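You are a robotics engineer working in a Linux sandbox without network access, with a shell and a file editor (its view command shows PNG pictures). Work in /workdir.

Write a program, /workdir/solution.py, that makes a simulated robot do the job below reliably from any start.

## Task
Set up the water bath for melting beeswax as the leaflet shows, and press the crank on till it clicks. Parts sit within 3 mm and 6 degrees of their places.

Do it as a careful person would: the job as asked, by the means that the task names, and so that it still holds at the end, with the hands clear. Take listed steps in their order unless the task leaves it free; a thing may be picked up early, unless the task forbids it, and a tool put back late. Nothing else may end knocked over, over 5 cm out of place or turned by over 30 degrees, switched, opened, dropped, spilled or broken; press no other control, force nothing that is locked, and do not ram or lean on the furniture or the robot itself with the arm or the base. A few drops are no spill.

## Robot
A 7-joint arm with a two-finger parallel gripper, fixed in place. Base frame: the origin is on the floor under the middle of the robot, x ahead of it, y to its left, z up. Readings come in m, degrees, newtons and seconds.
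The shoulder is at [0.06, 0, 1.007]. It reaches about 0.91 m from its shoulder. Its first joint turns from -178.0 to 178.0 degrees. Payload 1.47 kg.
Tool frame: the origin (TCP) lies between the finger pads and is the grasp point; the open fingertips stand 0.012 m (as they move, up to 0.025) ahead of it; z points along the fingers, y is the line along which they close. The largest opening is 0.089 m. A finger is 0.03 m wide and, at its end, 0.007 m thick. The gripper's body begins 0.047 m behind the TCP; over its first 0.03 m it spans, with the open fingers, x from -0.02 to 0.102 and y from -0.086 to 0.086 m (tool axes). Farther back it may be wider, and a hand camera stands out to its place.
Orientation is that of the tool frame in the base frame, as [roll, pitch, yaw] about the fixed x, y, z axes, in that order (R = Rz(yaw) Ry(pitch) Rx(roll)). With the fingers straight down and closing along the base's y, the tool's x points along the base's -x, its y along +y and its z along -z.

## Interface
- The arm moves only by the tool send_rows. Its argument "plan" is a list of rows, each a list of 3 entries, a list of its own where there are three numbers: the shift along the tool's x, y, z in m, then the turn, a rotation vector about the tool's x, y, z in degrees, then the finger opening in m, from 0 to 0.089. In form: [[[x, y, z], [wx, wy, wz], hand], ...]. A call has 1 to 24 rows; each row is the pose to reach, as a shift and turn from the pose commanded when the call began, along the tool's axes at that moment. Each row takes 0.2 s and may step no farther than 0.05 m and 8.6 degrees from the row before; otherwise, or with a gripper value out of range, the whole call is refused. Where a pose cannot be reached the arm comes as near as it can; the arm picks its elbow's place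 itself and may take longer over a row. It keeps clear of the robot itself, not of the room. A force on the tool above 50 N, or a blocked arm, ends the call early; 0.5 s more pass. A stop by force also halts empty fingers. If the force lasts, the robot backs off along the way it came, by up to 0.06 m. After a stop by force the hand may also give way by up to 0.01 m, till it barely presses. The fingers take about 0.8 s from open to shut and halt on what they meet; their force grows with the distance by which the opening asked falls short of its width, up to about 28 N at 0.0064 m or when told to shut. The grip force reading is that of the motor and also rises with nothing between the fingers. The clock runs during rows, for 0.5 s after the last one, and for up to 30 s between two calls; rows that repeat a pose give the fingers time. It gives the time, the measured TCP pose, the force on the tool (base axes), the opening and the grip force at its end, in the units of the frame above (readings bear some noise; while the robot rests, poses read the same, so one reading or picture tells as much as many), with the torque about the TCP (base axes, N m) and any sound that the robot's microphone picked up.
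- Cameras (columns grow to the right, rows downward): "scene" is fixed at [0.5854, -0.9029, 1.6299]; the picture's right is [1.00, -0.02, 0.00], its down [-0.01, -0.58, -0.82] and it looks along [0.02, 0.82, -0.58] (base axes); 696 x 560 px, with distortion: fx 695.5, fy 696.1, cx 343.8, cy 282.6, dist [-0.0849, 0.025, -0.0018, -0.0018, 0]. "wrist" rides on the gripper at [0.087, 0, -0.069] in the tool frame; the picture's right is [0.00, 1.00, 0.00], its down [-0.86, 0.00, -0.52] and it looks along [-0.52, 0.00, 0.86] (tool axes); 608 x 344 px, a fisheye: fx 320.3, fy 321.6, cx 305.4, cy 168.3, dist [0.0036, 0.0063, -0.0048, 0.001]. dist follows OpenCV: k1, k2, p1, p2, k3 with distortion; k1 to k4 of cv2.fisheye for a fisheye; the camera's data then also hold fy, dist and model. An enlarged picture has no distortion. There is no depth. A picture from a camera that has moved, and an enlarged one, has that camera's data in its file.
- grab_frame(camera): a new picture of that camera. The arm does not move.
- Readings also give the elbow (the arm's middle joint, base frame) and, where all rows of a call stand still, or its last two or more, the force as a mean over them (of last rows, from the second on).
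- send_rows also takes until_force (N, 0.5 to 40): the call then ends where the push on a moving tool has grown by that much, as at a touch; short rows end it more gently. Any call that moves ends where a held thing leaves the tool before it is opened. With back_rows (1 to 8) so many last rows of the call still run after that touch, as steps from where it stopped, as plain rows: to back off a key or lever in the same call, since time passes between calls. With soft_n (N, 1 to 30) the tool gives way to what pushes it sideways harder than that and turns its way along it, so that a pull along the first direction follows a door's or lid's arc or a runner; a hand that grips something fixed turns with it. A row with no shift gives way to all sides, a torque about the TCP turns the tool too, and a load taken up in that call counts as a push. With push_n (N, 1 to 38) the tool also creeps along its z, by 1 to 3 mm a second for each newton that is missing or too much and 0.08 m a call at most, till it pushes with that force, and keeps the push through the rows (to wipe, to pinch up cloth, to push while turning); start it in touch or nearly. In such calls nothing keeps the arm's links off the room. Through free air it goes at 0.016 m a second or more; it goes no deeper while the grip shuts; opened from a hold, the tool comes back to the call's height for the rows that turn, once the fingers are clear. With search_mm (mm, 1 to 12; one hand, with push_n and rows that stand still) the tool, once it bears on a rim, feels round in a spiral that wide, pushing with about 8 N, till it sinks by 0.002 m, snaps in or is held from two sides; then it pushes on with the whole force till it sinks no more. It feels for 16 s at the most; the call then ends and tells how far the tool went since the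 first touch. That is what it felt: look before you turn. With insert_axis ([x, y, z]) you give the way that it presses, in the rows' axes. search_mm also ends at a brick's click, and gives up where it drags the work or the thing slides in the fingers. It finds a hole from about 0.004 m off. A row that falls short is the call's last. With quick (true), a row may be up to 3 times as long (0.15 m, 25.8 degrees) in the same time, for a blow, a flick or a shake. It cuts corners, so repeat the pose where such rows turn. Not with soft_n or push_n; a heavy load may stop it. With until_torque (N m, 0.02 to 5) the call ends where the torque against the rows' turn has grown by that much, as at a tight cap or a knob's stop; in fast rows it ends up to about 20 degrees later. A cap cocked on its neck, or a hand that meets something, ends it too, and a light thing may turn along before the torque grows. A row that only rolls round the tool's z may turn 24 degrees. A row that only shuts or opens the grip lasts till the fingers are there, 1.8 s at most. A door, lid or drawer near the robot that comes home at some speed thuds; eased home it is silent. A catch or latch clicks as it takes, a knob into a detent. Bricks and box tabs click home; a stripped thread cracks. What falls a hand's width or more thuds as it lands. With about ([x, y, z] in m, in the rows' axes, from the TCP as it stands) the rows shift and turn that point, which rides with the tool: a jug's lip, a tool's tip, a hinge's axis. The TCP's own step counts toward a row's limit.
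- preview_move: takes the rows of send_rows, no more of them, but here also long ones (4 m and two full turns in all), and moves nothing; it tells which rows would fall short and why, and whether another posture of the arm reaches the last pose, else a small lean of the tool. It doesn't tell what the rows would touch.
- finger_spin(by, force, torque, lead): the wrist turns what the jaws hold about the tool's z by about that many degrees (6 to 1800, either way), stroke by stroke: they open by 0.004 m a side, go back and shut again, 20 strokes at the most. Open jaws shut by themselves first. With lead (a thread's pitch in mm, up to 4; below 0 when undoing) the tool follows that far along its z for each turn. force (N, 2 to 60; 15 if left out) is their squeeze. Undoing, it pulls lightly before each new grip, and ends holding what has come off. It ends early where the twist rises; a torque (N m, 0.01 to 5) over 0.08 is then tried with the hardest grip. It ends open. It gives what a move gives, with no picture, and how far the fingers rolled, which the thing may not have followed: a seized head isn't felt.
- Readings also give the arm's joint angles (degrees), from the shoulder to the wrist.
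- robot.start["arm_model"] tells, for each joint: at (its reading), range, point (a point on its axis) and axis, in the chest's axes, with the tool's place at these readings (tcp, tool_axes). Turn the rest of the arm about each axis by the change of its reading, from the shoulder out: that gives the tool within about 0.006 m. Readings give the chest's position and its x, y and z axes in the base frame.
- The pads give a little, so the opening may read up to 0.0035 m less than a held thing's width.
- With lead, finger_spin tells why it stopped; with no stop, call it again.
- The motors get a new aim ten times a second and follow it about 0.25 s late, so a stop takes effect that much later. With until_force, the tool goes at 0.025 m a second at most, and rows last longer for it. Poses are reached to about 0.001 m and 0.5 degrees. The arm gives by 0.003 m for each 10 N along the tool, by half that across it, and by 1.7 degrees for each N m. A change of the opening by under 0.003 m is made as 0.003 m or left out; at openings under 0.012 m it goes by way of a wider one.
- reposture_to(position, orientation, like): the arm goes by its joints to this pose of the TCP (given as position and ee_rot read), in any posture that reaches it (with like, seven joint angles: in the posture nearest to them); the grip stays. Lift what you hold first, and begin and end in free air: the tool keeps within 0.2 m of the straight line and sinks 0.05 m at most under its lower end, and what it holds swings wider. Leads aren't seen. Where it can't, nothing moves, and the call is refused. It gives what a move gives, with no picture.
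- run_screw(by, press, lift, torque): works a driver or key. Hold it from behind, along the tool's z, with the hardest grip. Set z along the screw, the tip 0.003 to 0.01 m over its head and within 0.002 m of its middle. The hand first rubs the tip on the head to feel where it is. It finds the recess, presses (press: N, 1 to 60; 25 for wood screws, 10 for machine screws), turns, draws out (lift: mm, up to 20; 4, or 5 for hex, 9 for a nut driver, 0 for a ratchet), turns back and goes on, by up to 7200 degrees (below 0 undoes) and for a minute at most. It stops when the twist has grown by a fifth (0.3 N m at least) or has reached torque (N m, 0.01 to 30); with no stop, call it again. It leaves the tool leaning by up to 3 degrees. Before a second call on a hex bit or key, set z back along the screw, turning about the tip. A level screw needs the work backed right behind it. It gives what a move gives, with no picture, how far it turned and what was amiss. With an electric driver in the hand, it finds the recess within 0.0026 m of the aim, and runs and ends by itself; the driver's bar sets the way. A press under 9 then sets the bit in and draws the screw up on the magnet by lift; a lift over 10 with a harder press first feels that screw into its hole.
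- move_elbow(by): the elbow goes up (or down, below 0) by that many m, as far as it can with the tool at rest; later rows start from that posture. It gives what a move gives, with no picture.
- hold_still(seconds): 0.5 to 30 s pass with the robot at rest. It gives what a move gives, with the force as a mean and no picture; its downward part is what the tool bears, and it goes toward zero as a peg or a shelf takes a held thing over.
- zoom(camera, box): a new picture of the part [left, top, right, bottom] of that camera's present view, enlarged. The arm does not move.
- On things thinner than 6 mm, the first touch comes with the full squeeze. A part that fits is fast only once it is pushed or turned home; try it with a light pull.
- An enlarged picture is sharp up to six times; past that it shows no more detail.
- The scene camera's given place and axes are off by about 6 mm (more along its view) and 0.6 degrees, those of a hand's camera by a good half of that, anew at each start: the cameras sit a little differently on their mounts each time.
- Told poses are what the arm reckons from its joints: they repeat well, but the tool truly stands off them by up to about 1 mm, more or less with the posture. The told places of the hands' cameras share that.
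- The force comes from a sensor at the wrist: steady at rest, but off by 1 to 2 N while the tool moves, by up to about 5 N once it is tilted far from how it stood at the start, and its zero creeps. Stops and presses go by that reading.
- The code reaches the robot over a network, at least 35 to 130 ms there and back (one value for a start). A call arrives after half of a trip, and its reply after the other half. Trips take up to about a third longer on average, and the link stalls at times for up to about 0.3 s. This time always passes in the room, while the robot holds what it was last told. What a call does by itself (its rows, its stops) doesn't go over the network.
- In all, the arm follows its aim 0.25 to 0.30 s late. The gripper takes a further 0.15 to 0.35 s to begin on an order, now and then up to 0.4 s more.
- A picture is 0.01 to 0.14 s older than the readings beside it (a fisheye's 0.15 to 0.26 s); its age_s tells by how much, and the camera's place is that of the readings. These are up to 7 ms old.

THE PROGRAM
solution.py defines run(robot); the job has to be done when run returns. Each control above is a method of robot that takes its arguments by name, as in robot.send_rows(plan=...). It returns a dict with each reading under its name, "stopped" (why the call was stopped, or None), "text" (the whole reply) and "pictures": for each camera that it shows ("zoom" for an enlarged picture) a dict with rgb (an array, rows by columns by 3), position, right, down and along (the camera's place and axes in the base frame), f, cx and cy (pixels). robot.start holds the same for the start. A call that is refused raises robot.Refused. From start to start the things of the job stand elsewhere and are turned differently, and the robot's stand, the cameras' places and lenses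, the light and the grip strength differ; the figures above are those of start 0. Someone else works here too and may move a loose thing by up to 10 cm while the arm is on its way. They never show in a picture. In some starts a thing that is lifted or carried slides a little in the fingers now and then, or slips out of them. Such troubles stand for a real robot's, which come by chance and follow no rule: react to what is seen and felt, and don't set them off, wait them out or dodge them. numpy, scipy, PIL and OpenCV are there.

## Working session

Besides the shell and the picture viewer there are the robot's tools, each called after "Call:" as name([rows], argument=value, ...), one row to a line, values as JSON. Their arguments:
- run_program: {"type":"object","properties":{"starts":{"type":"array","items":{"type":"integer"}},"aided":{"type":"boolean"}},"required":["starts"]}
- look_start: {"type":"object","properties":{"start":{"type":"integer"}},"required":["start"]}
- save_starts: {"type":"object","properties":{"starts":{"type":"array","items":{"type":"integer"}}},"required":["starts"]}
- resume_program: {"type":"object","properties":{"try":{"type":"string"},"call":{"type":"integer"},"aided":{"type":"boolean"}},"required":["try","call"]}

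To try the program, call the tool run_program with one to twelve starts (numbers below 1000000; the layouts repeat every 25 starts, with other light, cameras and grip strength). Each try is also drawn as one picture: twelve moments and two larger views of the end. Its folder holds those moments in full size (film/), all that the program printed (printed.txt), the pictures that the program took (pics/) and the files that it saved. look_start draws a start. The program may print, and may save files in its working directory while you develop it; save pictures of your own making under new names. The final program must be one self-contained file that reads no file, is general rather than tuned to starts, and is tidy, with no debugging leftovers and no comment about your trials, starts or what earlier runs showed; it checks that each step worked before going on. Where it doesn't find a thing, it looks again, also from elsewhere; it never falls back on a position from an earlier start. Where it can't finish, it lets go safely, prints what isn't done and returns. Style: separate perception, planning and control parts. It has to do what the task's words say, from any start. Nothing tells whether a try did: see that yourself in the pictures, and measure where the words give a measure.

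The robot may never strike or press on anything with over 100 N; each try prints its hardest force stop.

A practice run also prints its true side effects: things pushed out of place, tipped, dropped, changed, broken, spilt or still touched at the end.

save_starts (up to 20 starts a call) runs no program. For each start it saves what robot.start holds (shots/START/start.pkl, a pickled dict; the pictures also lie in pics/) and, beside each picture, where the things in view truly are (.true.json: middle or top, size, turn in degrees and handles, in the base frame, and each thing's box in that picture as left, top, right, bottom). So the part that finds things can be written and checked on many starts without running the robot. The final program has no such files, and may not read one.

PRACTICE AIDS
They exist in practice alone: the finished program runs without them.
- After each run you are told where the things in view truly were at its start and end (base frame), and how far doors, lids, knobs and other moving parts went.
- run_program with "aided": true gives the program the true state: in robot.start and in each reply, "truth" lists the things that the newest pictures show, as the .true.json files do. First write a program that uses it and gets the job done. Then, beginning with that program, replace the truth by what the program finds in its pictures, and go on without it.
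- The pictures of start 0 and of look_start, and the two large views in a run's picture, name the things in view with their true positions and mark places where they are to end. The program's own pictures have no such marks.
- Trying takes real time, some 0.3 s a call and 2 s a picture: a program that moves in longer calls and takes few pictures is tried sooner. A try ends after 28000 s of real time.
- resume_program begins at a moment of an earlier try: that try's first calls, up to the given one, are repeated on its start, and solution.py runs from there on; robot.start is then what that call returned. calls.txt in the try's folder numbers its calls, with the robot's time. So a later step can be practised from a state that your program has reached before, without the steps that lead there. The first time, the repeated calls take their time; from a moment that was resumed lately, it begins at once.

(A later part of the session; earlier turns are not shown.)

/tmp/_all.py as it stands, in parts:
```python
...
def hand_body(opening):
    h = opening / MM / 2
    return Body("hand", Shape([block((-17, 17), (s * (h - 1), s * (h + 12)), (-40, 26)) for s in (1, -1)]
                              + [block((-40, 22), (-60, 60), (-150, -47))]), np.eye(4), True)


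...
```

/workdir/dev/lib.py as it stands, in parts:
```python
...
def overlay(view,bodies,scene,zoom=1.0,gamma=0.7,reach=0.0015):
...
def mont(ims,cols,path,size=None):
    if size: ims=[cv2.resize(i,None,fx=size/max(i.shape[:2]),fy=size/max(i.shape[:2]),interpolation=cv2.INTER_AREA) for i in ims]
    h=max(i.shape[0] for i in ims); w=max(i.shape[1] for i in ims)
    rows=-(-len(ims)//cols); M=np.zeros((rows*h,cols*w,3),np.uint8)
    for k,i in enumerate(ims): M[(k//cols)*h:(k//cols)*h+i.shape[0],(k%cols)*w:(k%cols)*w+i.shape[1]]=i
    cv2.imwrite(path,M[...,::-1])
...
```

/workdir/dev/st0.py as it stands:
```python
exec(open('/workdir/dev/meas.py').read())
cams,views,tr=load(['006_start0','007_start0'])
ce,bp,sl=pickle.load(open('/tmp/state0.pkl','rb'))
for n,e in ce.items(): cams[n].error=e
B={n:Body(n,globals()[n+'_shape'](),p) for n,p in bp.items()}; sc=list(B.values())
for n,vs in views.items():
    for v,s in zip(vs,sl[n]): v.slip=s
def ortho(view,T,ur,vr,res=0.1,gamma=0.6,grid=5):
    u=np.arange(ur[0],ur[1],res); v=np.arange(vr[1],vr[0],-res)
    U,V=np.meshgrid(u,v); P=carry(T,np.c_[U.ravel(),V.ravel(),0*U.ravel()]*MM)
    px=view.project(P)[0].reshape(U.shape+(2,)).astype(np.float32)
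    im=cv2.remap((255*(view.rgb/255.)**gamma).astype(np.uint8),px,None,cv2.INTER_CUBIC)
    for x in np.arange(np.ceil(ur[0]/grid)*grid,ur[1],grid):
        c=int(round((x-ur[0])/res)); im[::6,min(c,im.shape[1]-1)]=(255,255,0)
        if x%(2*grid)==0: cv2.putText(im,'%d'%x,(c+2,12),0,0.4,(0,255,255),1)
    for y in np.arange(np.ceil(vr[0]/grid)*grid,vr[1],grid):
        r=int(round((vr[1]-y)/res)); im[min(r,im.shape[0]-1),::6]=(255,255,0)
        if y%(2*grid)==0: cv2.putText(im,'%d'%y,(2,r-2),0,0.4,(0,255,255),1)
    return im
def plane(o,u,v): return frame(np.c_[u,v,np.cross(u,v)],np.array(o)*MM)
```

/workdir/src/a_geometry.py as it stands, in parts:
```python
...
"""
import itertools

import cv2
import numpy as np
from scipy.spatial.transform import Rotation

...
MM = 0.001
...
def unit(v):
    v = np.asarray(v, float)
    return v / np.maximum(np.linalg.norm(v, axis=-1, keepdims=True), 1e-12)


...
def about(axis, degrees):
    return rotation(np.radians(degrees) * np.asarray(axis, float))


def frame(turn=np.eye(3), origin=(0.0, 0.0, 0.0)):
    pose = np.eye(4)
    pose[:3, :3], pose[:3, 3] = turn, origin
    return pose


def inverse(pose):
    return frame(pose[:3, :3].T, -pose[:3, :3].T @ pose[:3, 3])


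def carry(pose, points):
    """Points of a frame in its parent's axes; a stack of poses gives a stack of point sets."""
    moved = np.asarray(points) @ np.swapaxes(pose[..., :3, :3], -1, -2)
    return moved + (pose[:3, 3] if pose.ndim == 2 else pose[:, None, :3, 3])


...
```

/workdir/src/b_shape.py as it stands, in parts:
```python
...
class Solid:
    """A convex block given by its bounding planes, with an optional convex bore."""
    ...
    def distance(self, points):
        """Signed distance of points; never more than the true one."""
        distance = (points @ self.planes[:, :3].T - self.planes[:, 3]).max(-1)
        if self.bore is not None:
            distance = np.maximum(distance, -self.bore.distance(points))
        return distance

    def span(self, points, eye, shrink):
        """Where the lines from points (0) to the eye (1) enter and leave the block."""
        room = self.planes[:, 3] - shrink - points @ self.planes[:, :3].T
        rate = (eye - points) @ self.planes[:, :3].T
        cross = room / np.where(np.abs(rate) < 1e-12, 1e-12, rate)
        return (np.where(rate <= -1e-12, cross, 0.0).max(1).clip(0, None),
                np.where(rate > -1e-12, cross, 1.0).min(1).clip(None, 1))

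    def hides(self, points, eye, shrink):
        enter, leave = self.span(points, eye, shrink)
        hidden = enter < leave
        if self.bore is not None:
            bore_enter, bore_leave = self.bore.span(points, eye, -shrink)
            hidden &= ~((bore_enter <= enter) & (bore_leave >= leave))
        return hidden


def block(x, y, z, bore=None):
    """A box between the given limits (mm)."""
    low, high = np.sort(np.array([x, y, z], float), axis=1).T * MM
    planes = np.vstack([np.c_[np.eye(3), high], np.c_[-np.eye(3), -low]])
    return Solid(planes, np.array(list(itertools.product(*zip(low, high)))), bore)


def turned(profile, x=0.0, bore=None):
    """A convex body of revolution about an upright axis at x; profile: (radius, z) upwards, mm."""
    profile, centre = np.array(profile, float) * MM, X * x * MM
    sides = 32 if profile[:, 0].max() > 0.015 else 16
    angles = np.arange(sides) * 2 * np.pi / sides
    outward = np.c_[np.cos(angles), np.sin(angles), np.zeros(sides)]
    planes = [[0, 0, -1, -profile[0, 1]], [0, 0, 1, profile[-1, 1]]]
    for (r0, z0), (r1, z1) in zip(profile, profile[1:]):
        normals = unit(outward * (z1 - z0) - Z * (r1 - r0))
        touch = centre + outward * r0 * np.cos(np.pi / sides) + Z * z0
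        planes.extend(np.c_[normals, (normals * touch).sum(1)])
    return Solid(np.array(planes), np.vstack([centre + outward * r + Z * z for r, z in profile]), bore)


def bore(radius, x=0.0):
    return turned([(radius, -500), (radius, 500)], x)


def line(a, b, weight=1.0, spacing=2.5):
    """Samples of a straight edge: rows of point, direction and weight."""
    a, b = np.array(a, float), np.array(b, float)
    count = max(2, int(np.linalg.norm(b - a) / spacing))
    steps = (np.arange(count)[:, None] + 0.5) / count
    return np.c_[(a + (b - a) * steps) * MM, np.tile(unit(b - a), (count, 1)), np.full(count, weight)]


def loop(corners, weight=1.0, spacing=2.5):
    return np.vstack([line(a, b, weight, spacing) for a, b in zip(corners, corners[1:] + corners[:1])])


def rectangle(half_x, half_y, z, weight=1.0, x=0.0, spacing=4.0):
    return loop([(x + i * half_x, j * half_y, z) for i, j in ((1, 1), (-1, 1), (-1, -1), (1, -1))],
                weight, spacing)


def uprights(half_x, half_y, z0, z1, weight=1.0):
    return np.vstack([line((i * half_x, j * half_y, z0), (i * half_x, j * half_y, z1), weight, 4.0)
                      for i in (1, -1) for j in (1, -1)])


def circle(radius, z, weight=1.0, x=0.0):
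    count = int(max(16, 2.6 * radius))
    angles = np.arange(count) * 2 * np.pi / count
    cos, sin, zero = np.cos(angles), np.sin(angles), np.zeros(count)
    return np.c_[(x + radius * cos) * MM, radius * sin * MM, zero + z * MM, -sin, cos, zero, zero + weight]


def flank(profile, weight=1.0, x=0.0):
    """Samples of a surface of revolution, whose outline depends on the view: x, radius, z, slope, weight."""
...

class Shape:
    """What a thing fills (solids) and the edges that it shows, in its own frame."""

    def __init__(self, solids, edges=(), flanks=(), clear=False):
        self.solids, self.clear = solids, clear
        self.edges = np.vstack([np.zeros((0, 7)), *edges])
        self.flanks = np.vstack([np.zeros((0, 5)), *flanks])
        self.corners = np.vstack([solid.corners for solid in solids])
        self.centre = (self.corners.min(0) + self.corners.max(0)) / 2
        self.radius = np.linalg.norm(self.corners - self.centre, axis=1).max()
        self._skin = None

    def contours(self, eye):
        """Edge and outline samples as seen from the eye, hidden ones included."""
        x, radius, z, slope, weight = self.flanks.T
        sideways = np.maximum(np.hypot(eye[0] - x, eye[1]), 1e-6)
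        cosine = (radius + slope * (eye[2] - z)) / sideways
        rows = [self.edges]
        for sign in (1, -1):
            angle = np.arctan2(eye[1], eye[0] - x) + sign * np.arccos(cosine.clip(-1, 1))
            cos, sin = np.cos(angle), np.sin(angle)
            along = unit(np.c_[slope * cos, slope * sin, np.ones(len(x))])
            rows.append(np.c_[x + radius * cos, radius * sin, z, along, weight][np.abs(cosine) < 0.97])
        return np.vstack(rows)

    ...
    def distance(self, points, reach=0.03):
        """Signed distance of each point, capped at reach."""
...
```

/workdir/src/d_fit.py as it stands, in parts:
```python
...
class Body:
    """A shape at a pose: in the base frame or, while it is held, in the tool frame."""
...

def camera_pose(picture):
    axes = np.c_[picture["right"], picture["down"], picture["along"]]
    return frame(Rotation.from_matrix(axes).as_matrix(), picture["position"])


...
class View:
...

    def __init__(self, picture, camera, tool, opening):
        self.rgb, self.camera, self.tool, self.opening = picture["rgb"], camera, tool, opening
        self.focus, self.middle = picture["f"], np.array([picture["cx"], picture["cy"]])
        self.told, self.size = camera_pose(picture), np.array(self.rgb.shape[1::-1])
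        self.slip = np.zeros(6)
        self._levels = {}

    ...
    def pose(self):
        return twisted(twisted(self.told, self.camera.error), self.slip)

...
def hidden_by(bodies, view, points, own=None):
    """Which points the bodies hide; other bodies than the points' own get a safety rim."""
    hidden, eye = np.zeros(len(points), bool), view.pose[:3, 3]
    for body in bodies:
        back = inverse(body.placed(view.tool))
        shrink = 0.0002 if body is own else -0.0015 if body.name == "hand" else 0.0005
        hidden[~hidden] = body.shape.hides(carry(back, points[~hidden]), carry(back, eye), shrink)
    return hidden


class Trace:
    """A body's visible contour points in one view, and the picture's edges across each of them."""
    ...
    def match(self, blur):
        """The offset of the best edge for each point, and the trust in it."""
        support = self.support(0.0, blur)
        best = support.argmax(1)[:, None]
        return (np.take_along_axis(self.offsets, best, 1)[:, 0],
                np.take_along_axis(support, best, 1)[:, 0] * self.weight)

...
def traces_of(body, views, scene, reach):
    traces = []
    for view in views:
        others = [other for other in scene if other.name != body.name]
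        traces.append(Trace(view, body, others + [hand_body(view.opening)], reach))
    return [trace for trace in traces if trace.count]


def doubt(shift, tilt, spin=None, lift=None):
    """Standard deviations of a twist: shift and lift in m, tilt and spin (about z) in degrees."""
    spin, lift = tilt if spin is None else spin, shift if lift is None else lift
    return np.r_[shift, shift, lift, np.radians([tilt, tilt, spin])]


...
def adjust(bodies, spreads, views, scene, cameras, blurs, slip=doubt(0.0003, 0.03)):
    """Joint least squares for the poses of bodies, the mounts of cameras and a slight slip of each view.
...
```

```bash
cd /workdir; python3 - <<'EOF'
s=open('src/a_geometry.py').read()
s=s.replace("import itertools\n","import functools\nimport itertools\n").replace("from scipy.spatial.transform import Rotation","from scipy.spatial import ConvexHull\nfrom scipy.spatial.transform import Rotation")
open('src/a_geometry.py','w').write(s)
s=open('src/b_shape.py').read()
s=s.replace('''def turned(profile''','''def hull(corners):
    """The convex block spanned by the corners (mm)."""
    corners = np.array(corners, float) * MM
    return Solid(np.unique(ConvexHull(corners).equations.round(7), axis=0) * [1, 1, 1, -1], corners)


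def turned(profile''')
a=s.index('class Shape:'); b=s.index('    def contours')
s=s[:a]+'''class Shape:
    """What a thing fills (solids), the edges that it shows and some spots of known colour."""

    def __init__(self, solids, edges=(), flanks=(), spots=None, clear=False):
        self.solids, self.clear = solids, clear
        self.edges = np.vstack([np.zeros((0, 7)), *edges])
        self.flanks = np.vstack([np.zeros((0, 5)), *flanks])
        self.spots = {colour: np.array(points, float) * MM for colour, points in (spots or {}).items()}
        self.corners = np.vstack([solid.corners for solid in solids])
        self.low, self.high = self.corners.min(0), self.corners.max(0)
        self.centre = (self.low + self.high) / 2
        self.radius = np.linalg.norm(self.corners - self.centre, axis=1).max()

'''+s[b:]
s=s.replace('''    def hides(self, points, eye, shrink):
        hidden = np.zeros(len(points), bool)
        if self.clear''','''    @functools.lru_cache(maxsize=None)
    def sketch(self, direction):
        """A few dozen contour samples that are visible from a direction."""
        eye = self.centre + unit(direction) * (0.35 + 2 * self.radius)
        rows = self.contours(eye)
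        rows = rows[~self.hides(rows[:, :3], eye, 0.0002)]
        weight = rows[:, 6] * np.linalg.norm(np.cross(rows[:, 3:6], unit(direction)), axis=1)
        return rows[np.searchsorted(np.cumsum(weight), (np.arange(56) + 0.5) / 56 * weight.sum())]

    @functools.lru_cache(maxsize=None)
    def skin(self, spacing):
        """Points all over the surface."""
        return np.vstack([solid.skin(spacing) for solid in self.solids])

    def hides(self, points, eye, shrink):
        hidden = np.zeros(len(points), bool)
        if self.clear''')
s=s.replace('''    def span(self''','''    def skin(self, spacing):
        low, high = self.corners.min(0), self.corners.max(0)
        axes = [np.linspace(a, b, int(np.ceil((b - a) / spacing)) + 1) for a, b in zip(low, high)]
        points = np.stack(np.meshgrid(*axes), -1).reshape(-1, 3)
        points = points[np.abs(self.distance(points)) < 0.55 * spacing]
        heights = points @ self.planes[:, :3].T - self.planes[:, 3]
        points = points - np.maximum(heights.max(1), 0)[:, None] * self.planes[heights.argmax(1), :3]
        return points[self.distance(points) < 0.0005]

    def span(self''')
open('src/b_shape.py','w').write(s)

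s=open('src/d_fit.py').read()
s=s.replace('''    def __init__(self, picture, camera, tool, opening):
        self.rgb, self.camera, self.tool, self.opening = picture["rgb"], camera, tool, opening
''','''    def __init__(self, picture, camera, tool, opening, links=np.zeros((0, 3))):
        self.rgb, self.camera, self.opening, self.links = picture["rgb"], camera, opening, links
''')
s=s.replace('''        self.slip = np.zeros(6)
''','''        if camera.name == "wrist":
            self.told[:3, 3] = carry(tool, WRIST_CAMERA[:3, 3])
            tool = self.told @ inverse(WRIST_CAMERA)
        self.tool, self.slip = tool, np.zeros(6)
''')
s=s.replace('''    hidden, eye = np.zeros(len(points), bool), view.pose[:3, 3]
    for body in bodies:
''','''    eye = view.pose[:3, 3]
    rays, links = unit(points - eye), view.links - eye
    nearest = np.minimum(rays @ links.T, np.linalg.norm(points - eye, axis=1)[:, None])
    hidden = ((links ** 2).sum(1) - 2 * nearest * (rays @ links.T) + nearest ** 2 < LINK_RADIUS ** 2).any(1)
    for body in bodies:
''')
s=s.replace('''        others = [other for other in scene if other.name != body.name]
        traces.append(Trace(view, body, others + [hand_body(view.opening)], reach))''','''        others = [other for other in [*scene, hand_body(view.opening)] if other.name != body.name]
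        traces.append(Trace(view, body, others, reach))''')
s=s.replace('''def camera_pose(picture):''','''def hand_body(opening):
    return Body("hand", hand_shape(round(opening, 4)), np.eye(4), held=True)


def camera_pose(picture):''')
open('src/d_fit.py','w').write(s)
EOF
cat > src/c_parts.py <<'EOF'
def ring_of(radius, z, count=8, x=0.0):
    return [(x + radius * np.cos(a), radius * np.sin(a), z) for a in np.arange(count) * 2 * np.pi / count]


def grid_of(xs, ys, z):
    return [(x, y, z) for x in xs for y in ys]


def board_shape():
    return Shape([block((-330, 330), (-160, 160), (0, 10))], [rectangle(329.5, 159.5, 9.5, spacing=10.0)],
                 spots={"beige": grid_of(np.linspace(-310, 310, 7), (-140, 0, 140), 10)})


def leaflet_shape():
    sheet = [(210, 0, 1), (210, 134, 265), (-210, 134, 265), (-210, 0, 1)]
    return Shape([hull(sheet + [(210, 193, 0), (-210, 193, 0)])], [loop(sheet, spacing=10.0)])


def stand_shape():
    solids = [block((-88, 88), (-58, 58), (0, 6)), turned([(23.5, 6), (23.5, 11)], bore=bore(20)),
              block((-87, 87), (-57, 57), (41, 45), block((-72, 72), (-42, 42), (0, 99))),
              block((-85, 85), (-55, 55), (45, 55), block((-80, 80), (-50, 50), (0, 99)))]
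    solids += [block((i * 77, i * 87), (j * 47, j * 57), (6, 41)) for i in (1, -1) for j in (1, -1)]
    edges = [rectangle(87.7, 57.7, 5.7, 0.6), rectangle(87, 57, 45, 0.6), rectangle(87, 57, 41.2, 0.5),
             rectangle(72, 42, 45, 0.5), rectangle(72, 42, 41.2, 0.5), rectangle(85, 55, 54.8),
             rectangle(82, 52, 54.8, 0.5), circle(23.5, 11, 0.7), circle(20, 11, 0.7)]
    return Shape(solids, edges, spots={"dark": grid_of((-60, -30, 30, 60), (-25, 25), 6)})


def tealight_shape():
    return Shape([turned([(19, 0), (19, 16)])], [circle(18.25, 16), circle(19, 0.5, 0.5)],
                 [flank([(19, 1), (19, 15)], 0.7)], {"yellow": ring_of(10, 16)})


def pan_shape():
    walls = block((-78, 78), (-48, 48), (0, 55), block((-75, 75), (-45, 45), (3, 99)))
    edges = [rectangle(78, 48, 55), rectangle(75, 45, 55), rectangle(78, 48, 0.2, 0.3), uprights(78, 48, 0, 55, 0.6)]
    return Shape([walls], edges, spots={"plain": grid_of((-50, 0, 50), (-25, 25), 50)})


SOCKET_X = 57


def cover_shape():
    solids = [block((-81, 81), (-51, 51), (6, 11), bore(28)), block((-74, 74), (-44, 44), (0, 6), bore(28)),
              block((-70, -44), (-6.5, 6.5), (11, 32)), turned([(9, 11), (9, 23)], SOCKET_X, bore(2.6, SOCKET_X))]
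    edges = [rectangle(81, 51, 10.9), rectangle(81, 51, 6.1, 0.4), circle(30, 11), circle(28, 8.7),
             circle(9.1, 23, 1, SOCKET_X), circle(5.5, 23, 1, SOCKET_X)]
    edges += [line((-67, y, 31), (-47, y, 31)) for y in (5.7, -5.7)]
    edges += [line((x, y, 14), (x, y, 29), 0.5) for x in (-69.2, -44.8) for y in (5.7, -5.7)]
    return Shape(solids, edges, spots={"red": grid_of((-65, -25, 25, 65), (-40, 40), 11), "dark": [(-57, 0, 26)]})


def beaker_shape():
    edges = [circle(27, 85), circle(24, 85, 0.6), circle(27, 0.6, 0.4), circle(24, 4.5, 0.4)]
    edges += [circle(27.1, z, 0.5) for z in (25, 45, 65)]
    return Shape([turned([(27, 0), (27, 85)], bore=turned([(24, 4), (24, 99)]))], edges,
                 [flank([(27, 2), (27, 83)])], {"plain": [(0, 0, z) for z in (10, 25, 40)]}, clear=True)


def paddle_shape():
    shaft = [(4, 0), (4, 109), (2.5, 112)]
    blade = np.vstack([line((5, y, 45), (19, y, 45)) for y in (2, -2)]
                      + [line((22, y, 4), (22, y, 42), 0.7) for y in (2, -2)])
    edges = [np.c_[blade[:, :3] @ about(Z, a).T, blade[:, 3:6] @ about(Z, a).T, blade[:, 6]] for a in (0, 90, 180, 270)]
    solids = [turned(shaft), block((-22, 22), (-2, 2), (0, 45)), block((-2, 2), (-22, 22), (0, 45))]
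    return Shape(solids, edges + [circle(2.5, 112)], [flank([(3.9, 46), (3.9, 109), (2.5, 112)])],
                 {"blue": [(0, 0, z) for z in (15, 30, 45, 70, 95)]})


def lid_shape():
    solids = [turned([(28.5, 6), (28.5, 16)], bore=bore(4.6)), turned([(21, 0), (23, 6)], bore=bore(4.6))]
    return Shape(solids, [circle(28.5, 16), circle(4.6, 16), circle(28.5, 5.9, 0.5)],
                 [flank([(28.5, 6), (28.5, 16)], 0.6)], {"white": ring_of(16, 16)})


def crank_shape():
    hub, handle = [(11, 0), (11, 18), (9.5, 19.8)], [(5, 5), (7.5, 13), (7.5, 26), (4.9, 29)]
    solids = [turned(hub, bore=turned([(4.3, -9), (4.3, 15)])), block((8, 46), (-6, 6), (0, 5)), turned(handle, 40)]
    edges = [circle(11, 0), circle(9.5, 19.8, 0.5), circle(11, 18), circle(4.9, 29, 1, 40), circle(7.5, 26, 0.3, 40)]
    edges += [line((11, y, z), (45, y, z)) for y in (5.7, -5.7) for z in (0.3, 4.7)]
    edges += [line((45.7, -5, z), (45.7, 5, z)) for z in (0.3, 4.7)]
    return Shape(solids, edges, [flank(hub), flank(handle, 1, 40)],
                 {"dark": ring_of(4, 10, 4), "wood": [(40, 0, 16), (40, 0, 22)]})


def thermometer_shape():
    stem, neck, dial = [(0.6, 0), (2, 4), (2, 47.5)], [(5, 47.5), (5, 54)], [(16, 54), (17.5, 55.8), (17.5, 66)]
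    edges = [circle(17.5, 66), circle(16.1, 66), circle(17.5, 55.8, 0.7), circle(5, 47.5, 0.4)]
    return Shape([turned(stem), turned(neck), turned(dial)], edges, [flank(stem), flank(neck, 0.6), flank(dial)],
                 {"plain": ring_of(8, 61, 4)})


def holder_shape():
    foot, post = [(30, 0), (30, 2.8), (29, 4)], [(8, 4), (8, 55)]
    return Shape([turned(foot), turned(post, bore=bore(2.6))],
                 [circle(30, 2.7, 0.5), circle(29, 4), circle(8, 55), circle(4.9, 55)], [flank(post)],
                 {"plain": ring_of(20, 4)})


SHAPES = {"board": board_shape(), "leaflet": leaflet_shape(), "stand": stand_shape(), "tealight": tealight_shape(),
          "pan": pan_shape(), "cover": cover_shape(), "beaker": beaker_shape(), "paddle": paddle_shape(),
          "lid": lid_shape(), "crank": crank_shape(), "thermometer": thermometer_shape(), "holder": holder_shape()}

# After how many degrees about its own z a thing looks the same again; 0 for round ones.
SYMMETRY = {"board": 180, "leaflet": 360, "stand": 180, "tealight": 0, "pan": 180, "cover": 360, "beaker": 0,
            "paddle": 90, "lid": 0, "crank": 360, "thermometer": 0, "holder": 0}

OPEN = 0.089
LINK_RADIUS = 0.062
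WRIST_CAMERA = frame(about(Y, -31.1) @ about(Z, 90), (0.087, 0.0, -0.069))


def fingertip(opening):
    """How far the fingertips stand ahead of the TCP; the fingers swing on links 55 mm long."""
    return np.sqrt(0.055 ** 2 - (opening / 2 - 0.009) ** 2) - 0.03


@functools.lru_cache(maxsize=None)
def finger_shape(opening):
    half, tip = opening / 2 / MM, fingertip(opening) / MM
    solids = []
    for side in (1, -1):
        outline = [(x, side * (half + y), tip + z) for y in (0, 7)
                   for x, z in ((16, -39), (16, -3), (13, 0), (-13, 0), (-16, -3), (-16, -39))]
        solids += [hull(outline), block((-10, 10), (side * (half + 7), side * (half + 14)), (tip - 45, tip - 16))]
    return Shape(solids)


@functools.lru_cache(maxsize=None)
def palm_shape(opening):
    """The hand behind the fingers: links, body, camera and the box on its back."""
    half, tip = opening / 2 / MM, fingertip(opening) / MM
    solids = [hull([(i * x, j * 52, z) for x, z in ((20, -47), (38, -145)) for i in (1, -1) for j in (1, -1)]),
              block((-58, -30), (-15, 15), (-125, -85)), block((66, 104), (-14, 14), (-92, -52)),
              hull([(x, y, z + dz) for x, z in ((30, -124), (75, -92)) for y in (6, -6) for dz in (7, -7)]),
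              turned([(48, -200), (48, -145)])]
    for side in (1, -1):
        inner = [(half + 4, tip - 42), (half + 12, tip - 39), (half + 18, tip - 46), (26, -80), (14, -76)]
        outer = [(half + 12, tip - 42), (half + 32, tip - 57), (min(half + 53, 87), tip - 72),
                 (min(half + 53, 87), -86), (45, -95), (half + 8, tip - 52)]
        for outline, width in ((inner, 16), (outer, 10)):
            solids.append(hull([(x, side * y, z) for y, z in outline for x in (width, -width)]))
    return Shape(solids)


@functools.lru_cache(maxsize=None)
def hand_shape(opening):
    """The whole hand, with those edges of the fingers that the wrist camera sees against the background."""
    half, tip = opening / 2 / MM, fingertip(opening) / MM
    edges = []
    for side in (1, -1):
        edges += [line((-15, side * half, tip - 33), (-15, side * half, tip - 5), 1.0, 1.0),
                  line((-11, side * half, tip - 1), (9, side * half, tip - 1), 1.0, 1.0),
                  line((14.5, side * (half + 2.5), tip - 0.3), (14.5, side * (half + 6), tip - 0.3), 1.0, 0.3),
                  line((16, side * (half + 7), tip - 14), (16, side * (half + 7), tip - 4), 1.0, 0.7)]
    return Shape(finger_shape(opening).solids + palm_shape(opening).solids, edges, clear=False)


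EOF
cat > dev/t5.py <<'EOF'
exec(open('/workdir/dev/st0.py').read())
use=['stand','tealight','pan','cover','paddle','lid','crank','holder','beaker']
allv=[v for n in use for v in views[n] if v.camera.name=='wrist']
for n in use: B[n].pose[:3,3]-=[0.0002,0.0009,0]
cams['wrist'].error[1]+=0.0003
adjust([B[n] for n in use],[doubt(0.002,0.02,0.5,0.0005)]*6+[doubt(0.002,3)]+[doubt(0.002,0.02,0.5,0.0005)]*2,allv,sc,[cams['wrist']],[0.0008,0.0005,0.0004,0.0003,0.0003],doubt(0.0004,0.03))
print(cams['wrist'].error[:3]/MM,np.degrees(cams['wrist'].error[3:]))
print([(n,((B[n].centre-tr[n]['centre'])/MM).round(1).tolist()) for n in use])
for i in (0,1,8,2,3):
    v=views['fingers'][i]; hb=hand_body(v.opening); t=traces_of(hb,[v],[],0.002)[0]; o,w=t.match(0.0008)
    g=t.gradient@v.tool[:3,:3]; out=[]
    for side in (1,-1):
        for x,ax in ((-15,1),(None,2),(14.5,2),(16,1)):
            m=(np.sign(t.rows[:,1])==side)&((np.abs(t.rows[:,0]/MM-x)<0.01) if x else (np.abs(t.rows[:,3])>0.9))&(w>0.2)
            out.append(np.median(o[m]/g[m,ax])/MM*(side if ax==1 else 1) if m.any() else np.nan)
    print(v.opening,np.round(out,2))
mont([overlay(v,[hand_body(v.opening)],[]) for v in (views['fingers'][0],views['fingers'][3])],2,'pics/a.png')
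print(len(finger_shape(0.05).skin(0.004)),len(palm_shape(0.05).skin(0.01)))
EOF
python3 dev/t5.py
```

```text
[0. 0. 0.] [0. 0. 0.]
[('stand', [0.2, 0.7, -0.3]), ('tealight', [0.1, -0.2, 0.4]), ('pan', [0.3, -0.3, -0.5]), ('cover', [0.2, 0.3, 0.4]), ('paddle', [-0.1, -0.0, 0.1]), ('lid', [-0.4, -0.4, 0.1]), ('crank', [0.3, -0.4, -0.5]), ('holder', [0.6, 0.5, -0.3]), ('beaker', [0.0, 0.1, -0.2])]Traceback (most recent call last):
  File "/workdir/dev/t5.py", line 10, in <module>
    v=views['fingers'][i]; hb=hand_body(v.opening); t=traces_of(hb,[v],[],0.002)[0]; o,w=t.match(0.0008)
                                                      ~~~~~~~~~~~~~~~~~~~~~~~~~~^^^
IndexError: list index out of range
```

```bash
cd /workdir && ls -la . src dev runs && wc -l src/*.py dev/*.py && cat src/a_geometry.py src/b_shape.py
```

```text
.:
total 44
drwxr-xr-x  8 agent agent 4096 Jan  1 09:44 .
drwxr-xr-x 22 root  root  4096 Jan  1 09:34 ..
drwxr-xr-x  2 agent agent 4096 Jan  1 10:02 dev
drwxr-xr-x  2 agent agent 4096 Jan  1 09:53 pics
drwxr-xr-x  8 agent agent 4096 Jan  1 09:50 runs
drwxr-xr-x 28 agent agent 4096 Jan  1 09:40 shots
-rw-r--r--  1 agent agent  957 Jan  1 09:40 show.py
-rw-r--r--  1 agent agent 7506 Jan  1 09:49 solution.py
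drwxr-xr-x  2 agent agent 4096 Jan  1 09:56 src
drwxr-xr-x  3 agent agent 4096 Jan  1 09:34 start0

dev:
total 64
drwxr-xr-x 2 agent agent 4096 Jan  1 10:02 .
drwxr-xr-x 8 agent agent 4096 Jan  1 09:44 ..
-rw-r--r-- 1 agent agent 2433 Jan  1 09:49 collect.py
-rw-r--r-- 1 agent agent 2202 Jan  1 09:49 collect2.py
-rw-r--r-- 1 agent agent 5304 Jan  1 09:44 core0.py
-rw-r--r-- 1 agent agent 1548 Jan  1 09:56 lib.py
-rw-r--r-- 1 agent agent  737 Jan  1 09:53 m2.py
-rw-r--r-- 1 agent agent 2549 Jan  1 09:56 meas.py
-rw-r--r-- 1 agent agent  703 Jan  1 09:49 mont.py
-rw-r--r-- 1 agent agent 1196 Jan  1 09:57 st0.py
-rw-r--r-- 1 agent agent 1315 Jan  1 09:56 t1.py
-rw-r--r-- 1 agent agent 1814 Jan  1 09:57 t2.py
-rw-r--r-- 1 agent agent  847 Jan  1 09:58 t3.py
-rw-r--r-- 1 agent agent  984 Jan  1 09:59 t4.py
-rw-r--r-- 1 agent agent 1295 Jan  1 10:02 t5.py

runs:
total 32
drwxr-xr-x 8 agent agent 4096 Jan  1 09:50 .
drwxr-xr-x 8 agent agent 4096 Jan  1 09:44 ..
drwxr-xr-x 4 agent agent 4096 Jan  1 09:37 002_start0
drwxr-xr-x 4 agent agent 4096 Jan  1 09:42 004_start0
drwxr-xr-x 4 agent agent 4096 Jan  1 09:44 005_start0
drwxr-xr-x 4 agent agent 4096 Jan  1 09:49 006_start0
drwxr-xr-x 4 agent agent 4096 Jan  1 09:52 007_start0
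drwxr-xr-x 4 agent agent 4096 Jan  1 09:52 007_start9

src:
total 52
drwxr-xr-x 2 agent agent  4096 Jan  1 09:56 .
drwxr-xr-x 8 agent agent  4096 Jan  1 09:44 ..
-rw-r--r-- 1 agent agent  3015 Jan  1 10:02 a_geometry.py
-rw-r--r-- 1 agent agent  8304 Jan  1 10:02 b_shape.py
-rw-r--r-- 1 agent agent  8456 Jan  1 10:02 c_parts.py
-rw-r--r-- 1 agent agent 13889 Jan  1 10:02 d_fit.py
  101 src/a_geometry.py
  176 src/b_shape.py
  159 src/c_parts.py
  288 src/d_fit.py
   39 dev/collect.py
   34 dev/collect2.py
   94 dev/core0.py
   21 dev/lib.py
    8 dev/m2.py
   47 dev/meas.py
   12 dev/mont.py
   20 dev/st0.py
   25 dev/t1.py
   29 dev/t2.py
   15 dev/t3.py
   12 dev/t4.py
   18 dev/t5.py
 1098 total
"""Sets up the water bath of the leaflet.

In the leaflet's order: the stand stays where it is; then come the tea light, the
pan, the cover, the beaker, the paddle, the lid, the crank and the thermometer.

The file has five parts: geometry, the shapes of the things, perception, planning
and control. Lengths are in metres, except that shapes are drawn in millimetres.
"""
import functools
import itertools

import cv2
import numpy as np
from scipy.spatial import ConvexHull
from scipy.spatial.transform import Rotation

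# ======================================================================
# Geometry
# ======================================================================

MM = 0.001
X, Y, Z = np.eye(3)


def unit(v):
    v = np.asarray(v, float)
    return v / np.maximum(np.linalg.norm(v, axis=-1, keepdims=True), 1e-12)


def rotation(vector):
    return Rotation.from_rotvec(vector).as_matrix()


def rotation_vector(matrix):
    return Rotation.from_matrix(matrix).as_rotvec()


def about(axis, degrees):
    return rotation(np.radians(degrees) * np.asarray(axis, float))


def frame(turn=np.eye(3), origin=(0.0, 0.0, 0.0)):
    pose = np.eye(4)
    pose[:3, :3], pose[:3, 3] = turn, origin
    return pose


def inverse(pose):
    return frame(pose[:3, :3].T, -pose[:3, :3].T @ pose[:3, 3])


def carry(pose, points):
    """Points of a frame in its parent's axes; a stack of poses gives a stack of point sets."""
    moved = np.asarray(points) @ np.swapaxes(pose[..., :3, :3], -1, -2)
    return moved + (pose[:3, 3] if pose.ndim == 2 else pose[:, None, :3, 3])


def shifted(pose, shift):
    """The pose (or stack of poses) moved along the base's axes."""
    moved = pose.copy()
    moved[..., :3, 3] += shift
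    return moved


def twisted(pose, twist):
    """The pose shifted by twist[:3] and turned by twist[3:], both in its own axes."""
    return pose @ frame(rotation(twist[3:]), twist[:3])


def angle_between(a, b):
    return float(np.degrees(np.arccos(np.clip(unit(a) @ unit(b), -1, 1))))


def turn_onto(a, b):
    """The shortest rotation that takes direction a to direction b."""
    return about(unit(np.cross(a, b)), angle_between(a, b))


def pose_gap(a, b):
    """Distance and angle (degrees) between two poses."""
    return (float(np.linalg.norm(a[:3, 3] - b[:3, 3])),
            float(np.degrees(np.linalg.norm(rotation_vector(a[:3, :3].T @ b[:3, :3])))))


def straight_path(a, b, step=0.02, degrees=6.0):
    """Evenly spaced poses from a (left out) to b."""
    distance, angle = pose_gap(a, b)
    count = int(max(1, np.ceil(distance / step), np.ceil(angle / degrees)))
    turn = rotation_vector(a[:3, :3].T @ b[:3, :3])
    return np.array([frame(a[:3, :3] @ rotation(turn * s), a[:3, 3] + (b[:3, 3] - a[:3, 3]) * s)
                     for s in np.arange(1, count + 1) / count])


def wrap(degrees, period=360.0):
    return (degrees + period / 2) % period - period / 2


def heading(direction):
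    return float(np.degrees(np.arctan2(direction[1], direction[0])))


# ======================================================================
# Shapes
# ======================================================================

class Solid:
    """A convex block given by its bounding planes, with an optional convex bore."""

    def __init__(self, planes, corners, bore=None):
        self.planes, self.corners, self.bore = planes, corners, bore
        self.centre = (corners.min(0) + corners.max(0)) / 2
        self.radius = np.linalg.norm(corners - self.centre, axis=1).max()

    def distance(self, points):
        """Signed distance of points; never more than the true one."""
        distance = (points @ self.planes[:, :3].T - self.planes[:, 3]).max(-1)
        if self.bore is not None:
            distance = np.maximum(distance, -self.bore.distance(points))
        return distance

    def skin(self, spacing):
        low, high = self.corners.min(0), self.corners.max(0)
        axes = [np.linspace(a, b, int(np.ceil((b - a) / spacing)) + 1) for a, b in zip(low, high)]
        points = np.stack(np.meshgrid(*axes), -1).reshape(-1, 3)
        points = points[np.abs(self.distance(points)) < 0.55 * spacing]
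        heights = points @ self.planes[:, :3].T - self.planes[:, 3]
        points = points - np.maximum(heights.max(1), 0)[:, None] * self.planes[heights.argmax(1), :3]
        return points[self.distance(points) < 0.0005]

    def span(self, points, eye, shrink):
        """Where the lines from points (0) to the eye (1) enter and leave the block."""
        room = self.planes[:, 3] - shrink - points @ self.planes[:, :3].T
        rate = (eye - points) @ self.planes[:, :3].T
        cross = room / np.where(np.abs(rate) < 1e-12, 1e-12, rate)
        return (np.where(rate <= -1e-12, cross, 0.0).max(1).clip(0, None),
                np.where(rate > -1e-12, cross, 1.0).min(1).clip(None, 1))

    def hides(self, points, eye, shrink):
        enter, leave = self.span(points, eye, shrink)
        hidden = enter < leave
        if self.bore is not None:
            bore_enter, bore_leave = self.bore.span(points, eye, -shrink)
            hidden &= ~((bore_enter <= enter) & (bore_leave >= leave))
        return hidden


def block(x, y, z, bore=None):
    """A box between the given limits (mm)."""
    low, high = np.sort(np.array([x, y, z], float), axis=1).T * MM
    planes = np.vstack([np.c_[np.eye(3), high], np.c_[-np.eye(3), -low]])
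    return Solid(planes, np.array(list(itertools.product(*zip(low, high)))), bore)


def hull(corners):
    """The convex block spanned by the corners (mm)."""
    corners = np.array(corners, float) * MM
    return Solid(np.unique(ConvexHull(corners).equations.round(7), axis=0) * [1, 1, 1, -1], corners)


def turned(profile, x=0.0, bore=None):
    """A convex body of revolution about an upright axis at x; profile: (radius, z) upwards, mm."""
    profile, centre = np.array(profile, float) * MM, X * x * MM
    sides = 32 if profile[:, 0].max() > 0.015 else 16
    angles = np.arange(sides) * 2 * np.pi / sides
    outward = np.c_[np.cos(angles), np.sin(angles), np.zeros(sides)]
    planes = [[0, 0, -1, -profile[0, 1]], [0, 0, 1, profile[-1, 1]]]
    for (r0, z0), (r1, z1) in zip(profile, profile[1:]):
        normals = unit(outward * (z1 - z0) - Z * (r1 - r0))
        touch = centre + outward * r0 * np.cos(np.pi / sides) + Z * z0
        planes.extend(np.c_[normals, (normals * touch).sum(1)])
    return Solid(np.array(planes), np.vstack([centre + outward * r + Z * z for r, z in profile]), bore)


def bore(radius, x=0.0):
    return turned([(radius, -500), (radius, 500)], x)


def line(a, b, weight=1.0, spacing=2.5):
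    """Samples of a straight edge: rows of point, direction and weight."""
    a, b = np.array(a, float), np.array(b, float)
    count = max(2, int(np.linalg.norm(b - a) / spacing))
    steps = (np.arange(count)[:, None] + 0.5) / count
    return np.c_[(a + (b - a) * steps) * MM, np.tile(unit(b - a), (count, 1)), np.full(count, weight)]


def loop(corners, weight=1.0, spacing=2.5):
    return np.vstack([line(a, b, weight, spacing) for a, b in zip(corners, corners[1:] + corners[:1])])


def rectangle(half_x, half_y, z, weight=1.0, x=0.0, spacing=4.0):
    return loop([(x + i * half_x, j * half_y, z) for i, j in ((1, 1), (-1, 1), (-1, -1), (1, -1))],
                weight, spacing)


def uprights(half_x, half_y, z0, z1, weight=1.0):
    return np.vstack([line((i * half_x, j * half_y, z0), (i * half_x, j * half_y, z1), weight, 4.0)
                      for i in (1, -1) for j in (1, -1)])


def circle(radius, z, weight=1.0, x=0.0):
    count = int(max(16, 2.6 * radius))
    angles = np.arange(count) * 2 * np.pi / count
    cos, sin, zero = np.cos(angles), np.sin(angles), np.zeros(count)
    return np.c_[(x + radius * cos) * MM, radius * sin * MM, zero + z * MM, -sin, cos, zero, zero + weight]


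def flank(profile, weight=1.0, x=0.0):
    """Samples of a surface of revolution, whose outline depends on the view: x, radius, z, slope, weight."""
    rows = []
    for (r0, z0), (r1, z1) in zip(profile, profile[1:]):
        samples = line((r0, 0, z0), (r1, 0, z1), weight, 1.8)
        rows.extend([x * MM, r, z, (r1 - r0) / (z1 - z0), weight] for r, z in samples[:, [0, 2]])
    return np.array(rows)


class Shape:
    """What a thing fills (solids), the edges that it shows and some spots of known colour."""

    def __init__(self, solids, edges=(), flanks=(), spots=None, clear=False):
        self.solids, self.clear = solids, clear
        self.edges = np.vstack([np.zeros((0, 7)), *edges])
        self.flanks = np.vstack([np.zeros((0, 5)), *flanks])
        self.spots = {colour: np.array(points, float) * MM for colour, points in (spots or {}).items()}
        self.corners = np.vstack([solid.corners for solid in solids])
        self.low, self.high = self.corners.min(0), self.corners.max(0)
        self.centre = (self.low + self.high) / 2
        self.radius = np.linalg.norm(self.corners - self.centre, axis=1).max()

    def contours(self, eye):
        """Edge and outline samples as seen from the eye, hidden ones included."""
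        x, radius, z, slope, weight = self.flanks.T
        sideways = np.maximum(np.hypot(eye[0] - x, eye[1]), 1e-6)
        cosine = (radius + slope * (eye[2] - z)) / sideways
        rows = [self.edges]
        for sign in (1, -1):
            angle = np.arctan2(eye[1], eye[0] - x) + sign * np.arccos(cosine.clip(-1, 1))
            cos, sin = np.cos(angle), np.sin(angle)
            along = unit(np.c_[slope * cos, slope * sin, np.ones(len(x))])
            rows.append(np.c_[x + radius * cos, radius * sin, z, along, weight][np.abs(cosine) < 0.97])
        return np.vstack(rows)

    @functools.lru_cache(maxsize=None)
    def sketch(self, direction):
        """A few dozen contour samples that are visible from a direction."""
        eye = self.centre + unit(direction) * (0.35 + 2 * self.radius)
        rows = self.contours(eye)
        rows = rows[~self.hides(rows[:, :3], eye, 0.0002)]
        weight = rows[:, 6] * np.linalg.norm(np.cross(rows[:, 3:6], unit(direction)), axis=1)
        return rows[np.searchsorted(np.cumsum(weight), (np.arange(56) + 0.5) / 56 * weight.sum())]

    @functools.lru_cache(maxsize=None)
    def skin(self, spacing):
        """Points all over the surface."""
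        return np.vstack([solid.skin(spacing) for solid in self.solids])

    def hides(self, points, eye, shrink):
        hidden = np.zeros(len(points), bool)
        if self.clear or not len(points):
            return hidden
        rays = unit(eye - points)
        for solid in self.solids:
            offset = solid.centre - points
            near = ~hidden & (np.linalg.norm(np.cross(offset, rays), axis=1) < solid.radius + abs(shrink))
            if near.any():
                hidden[near] = solid.hides(points[near], eye, shrink)
        return hidden

    def distance(self, points, reach=0.03):
        """Signed distance of each point, capped at reach."""
        distance = np.full(len(points), reach)
        for solid in self.solids:
            near = ((points > solid.corners.min(0) - reach) & (points < solid.corners.max(0) + reach)).all(1)
            if near.any():
                distance[near] = np.minimum(distance[near], solid.distance(points[near]))
        return distance
```

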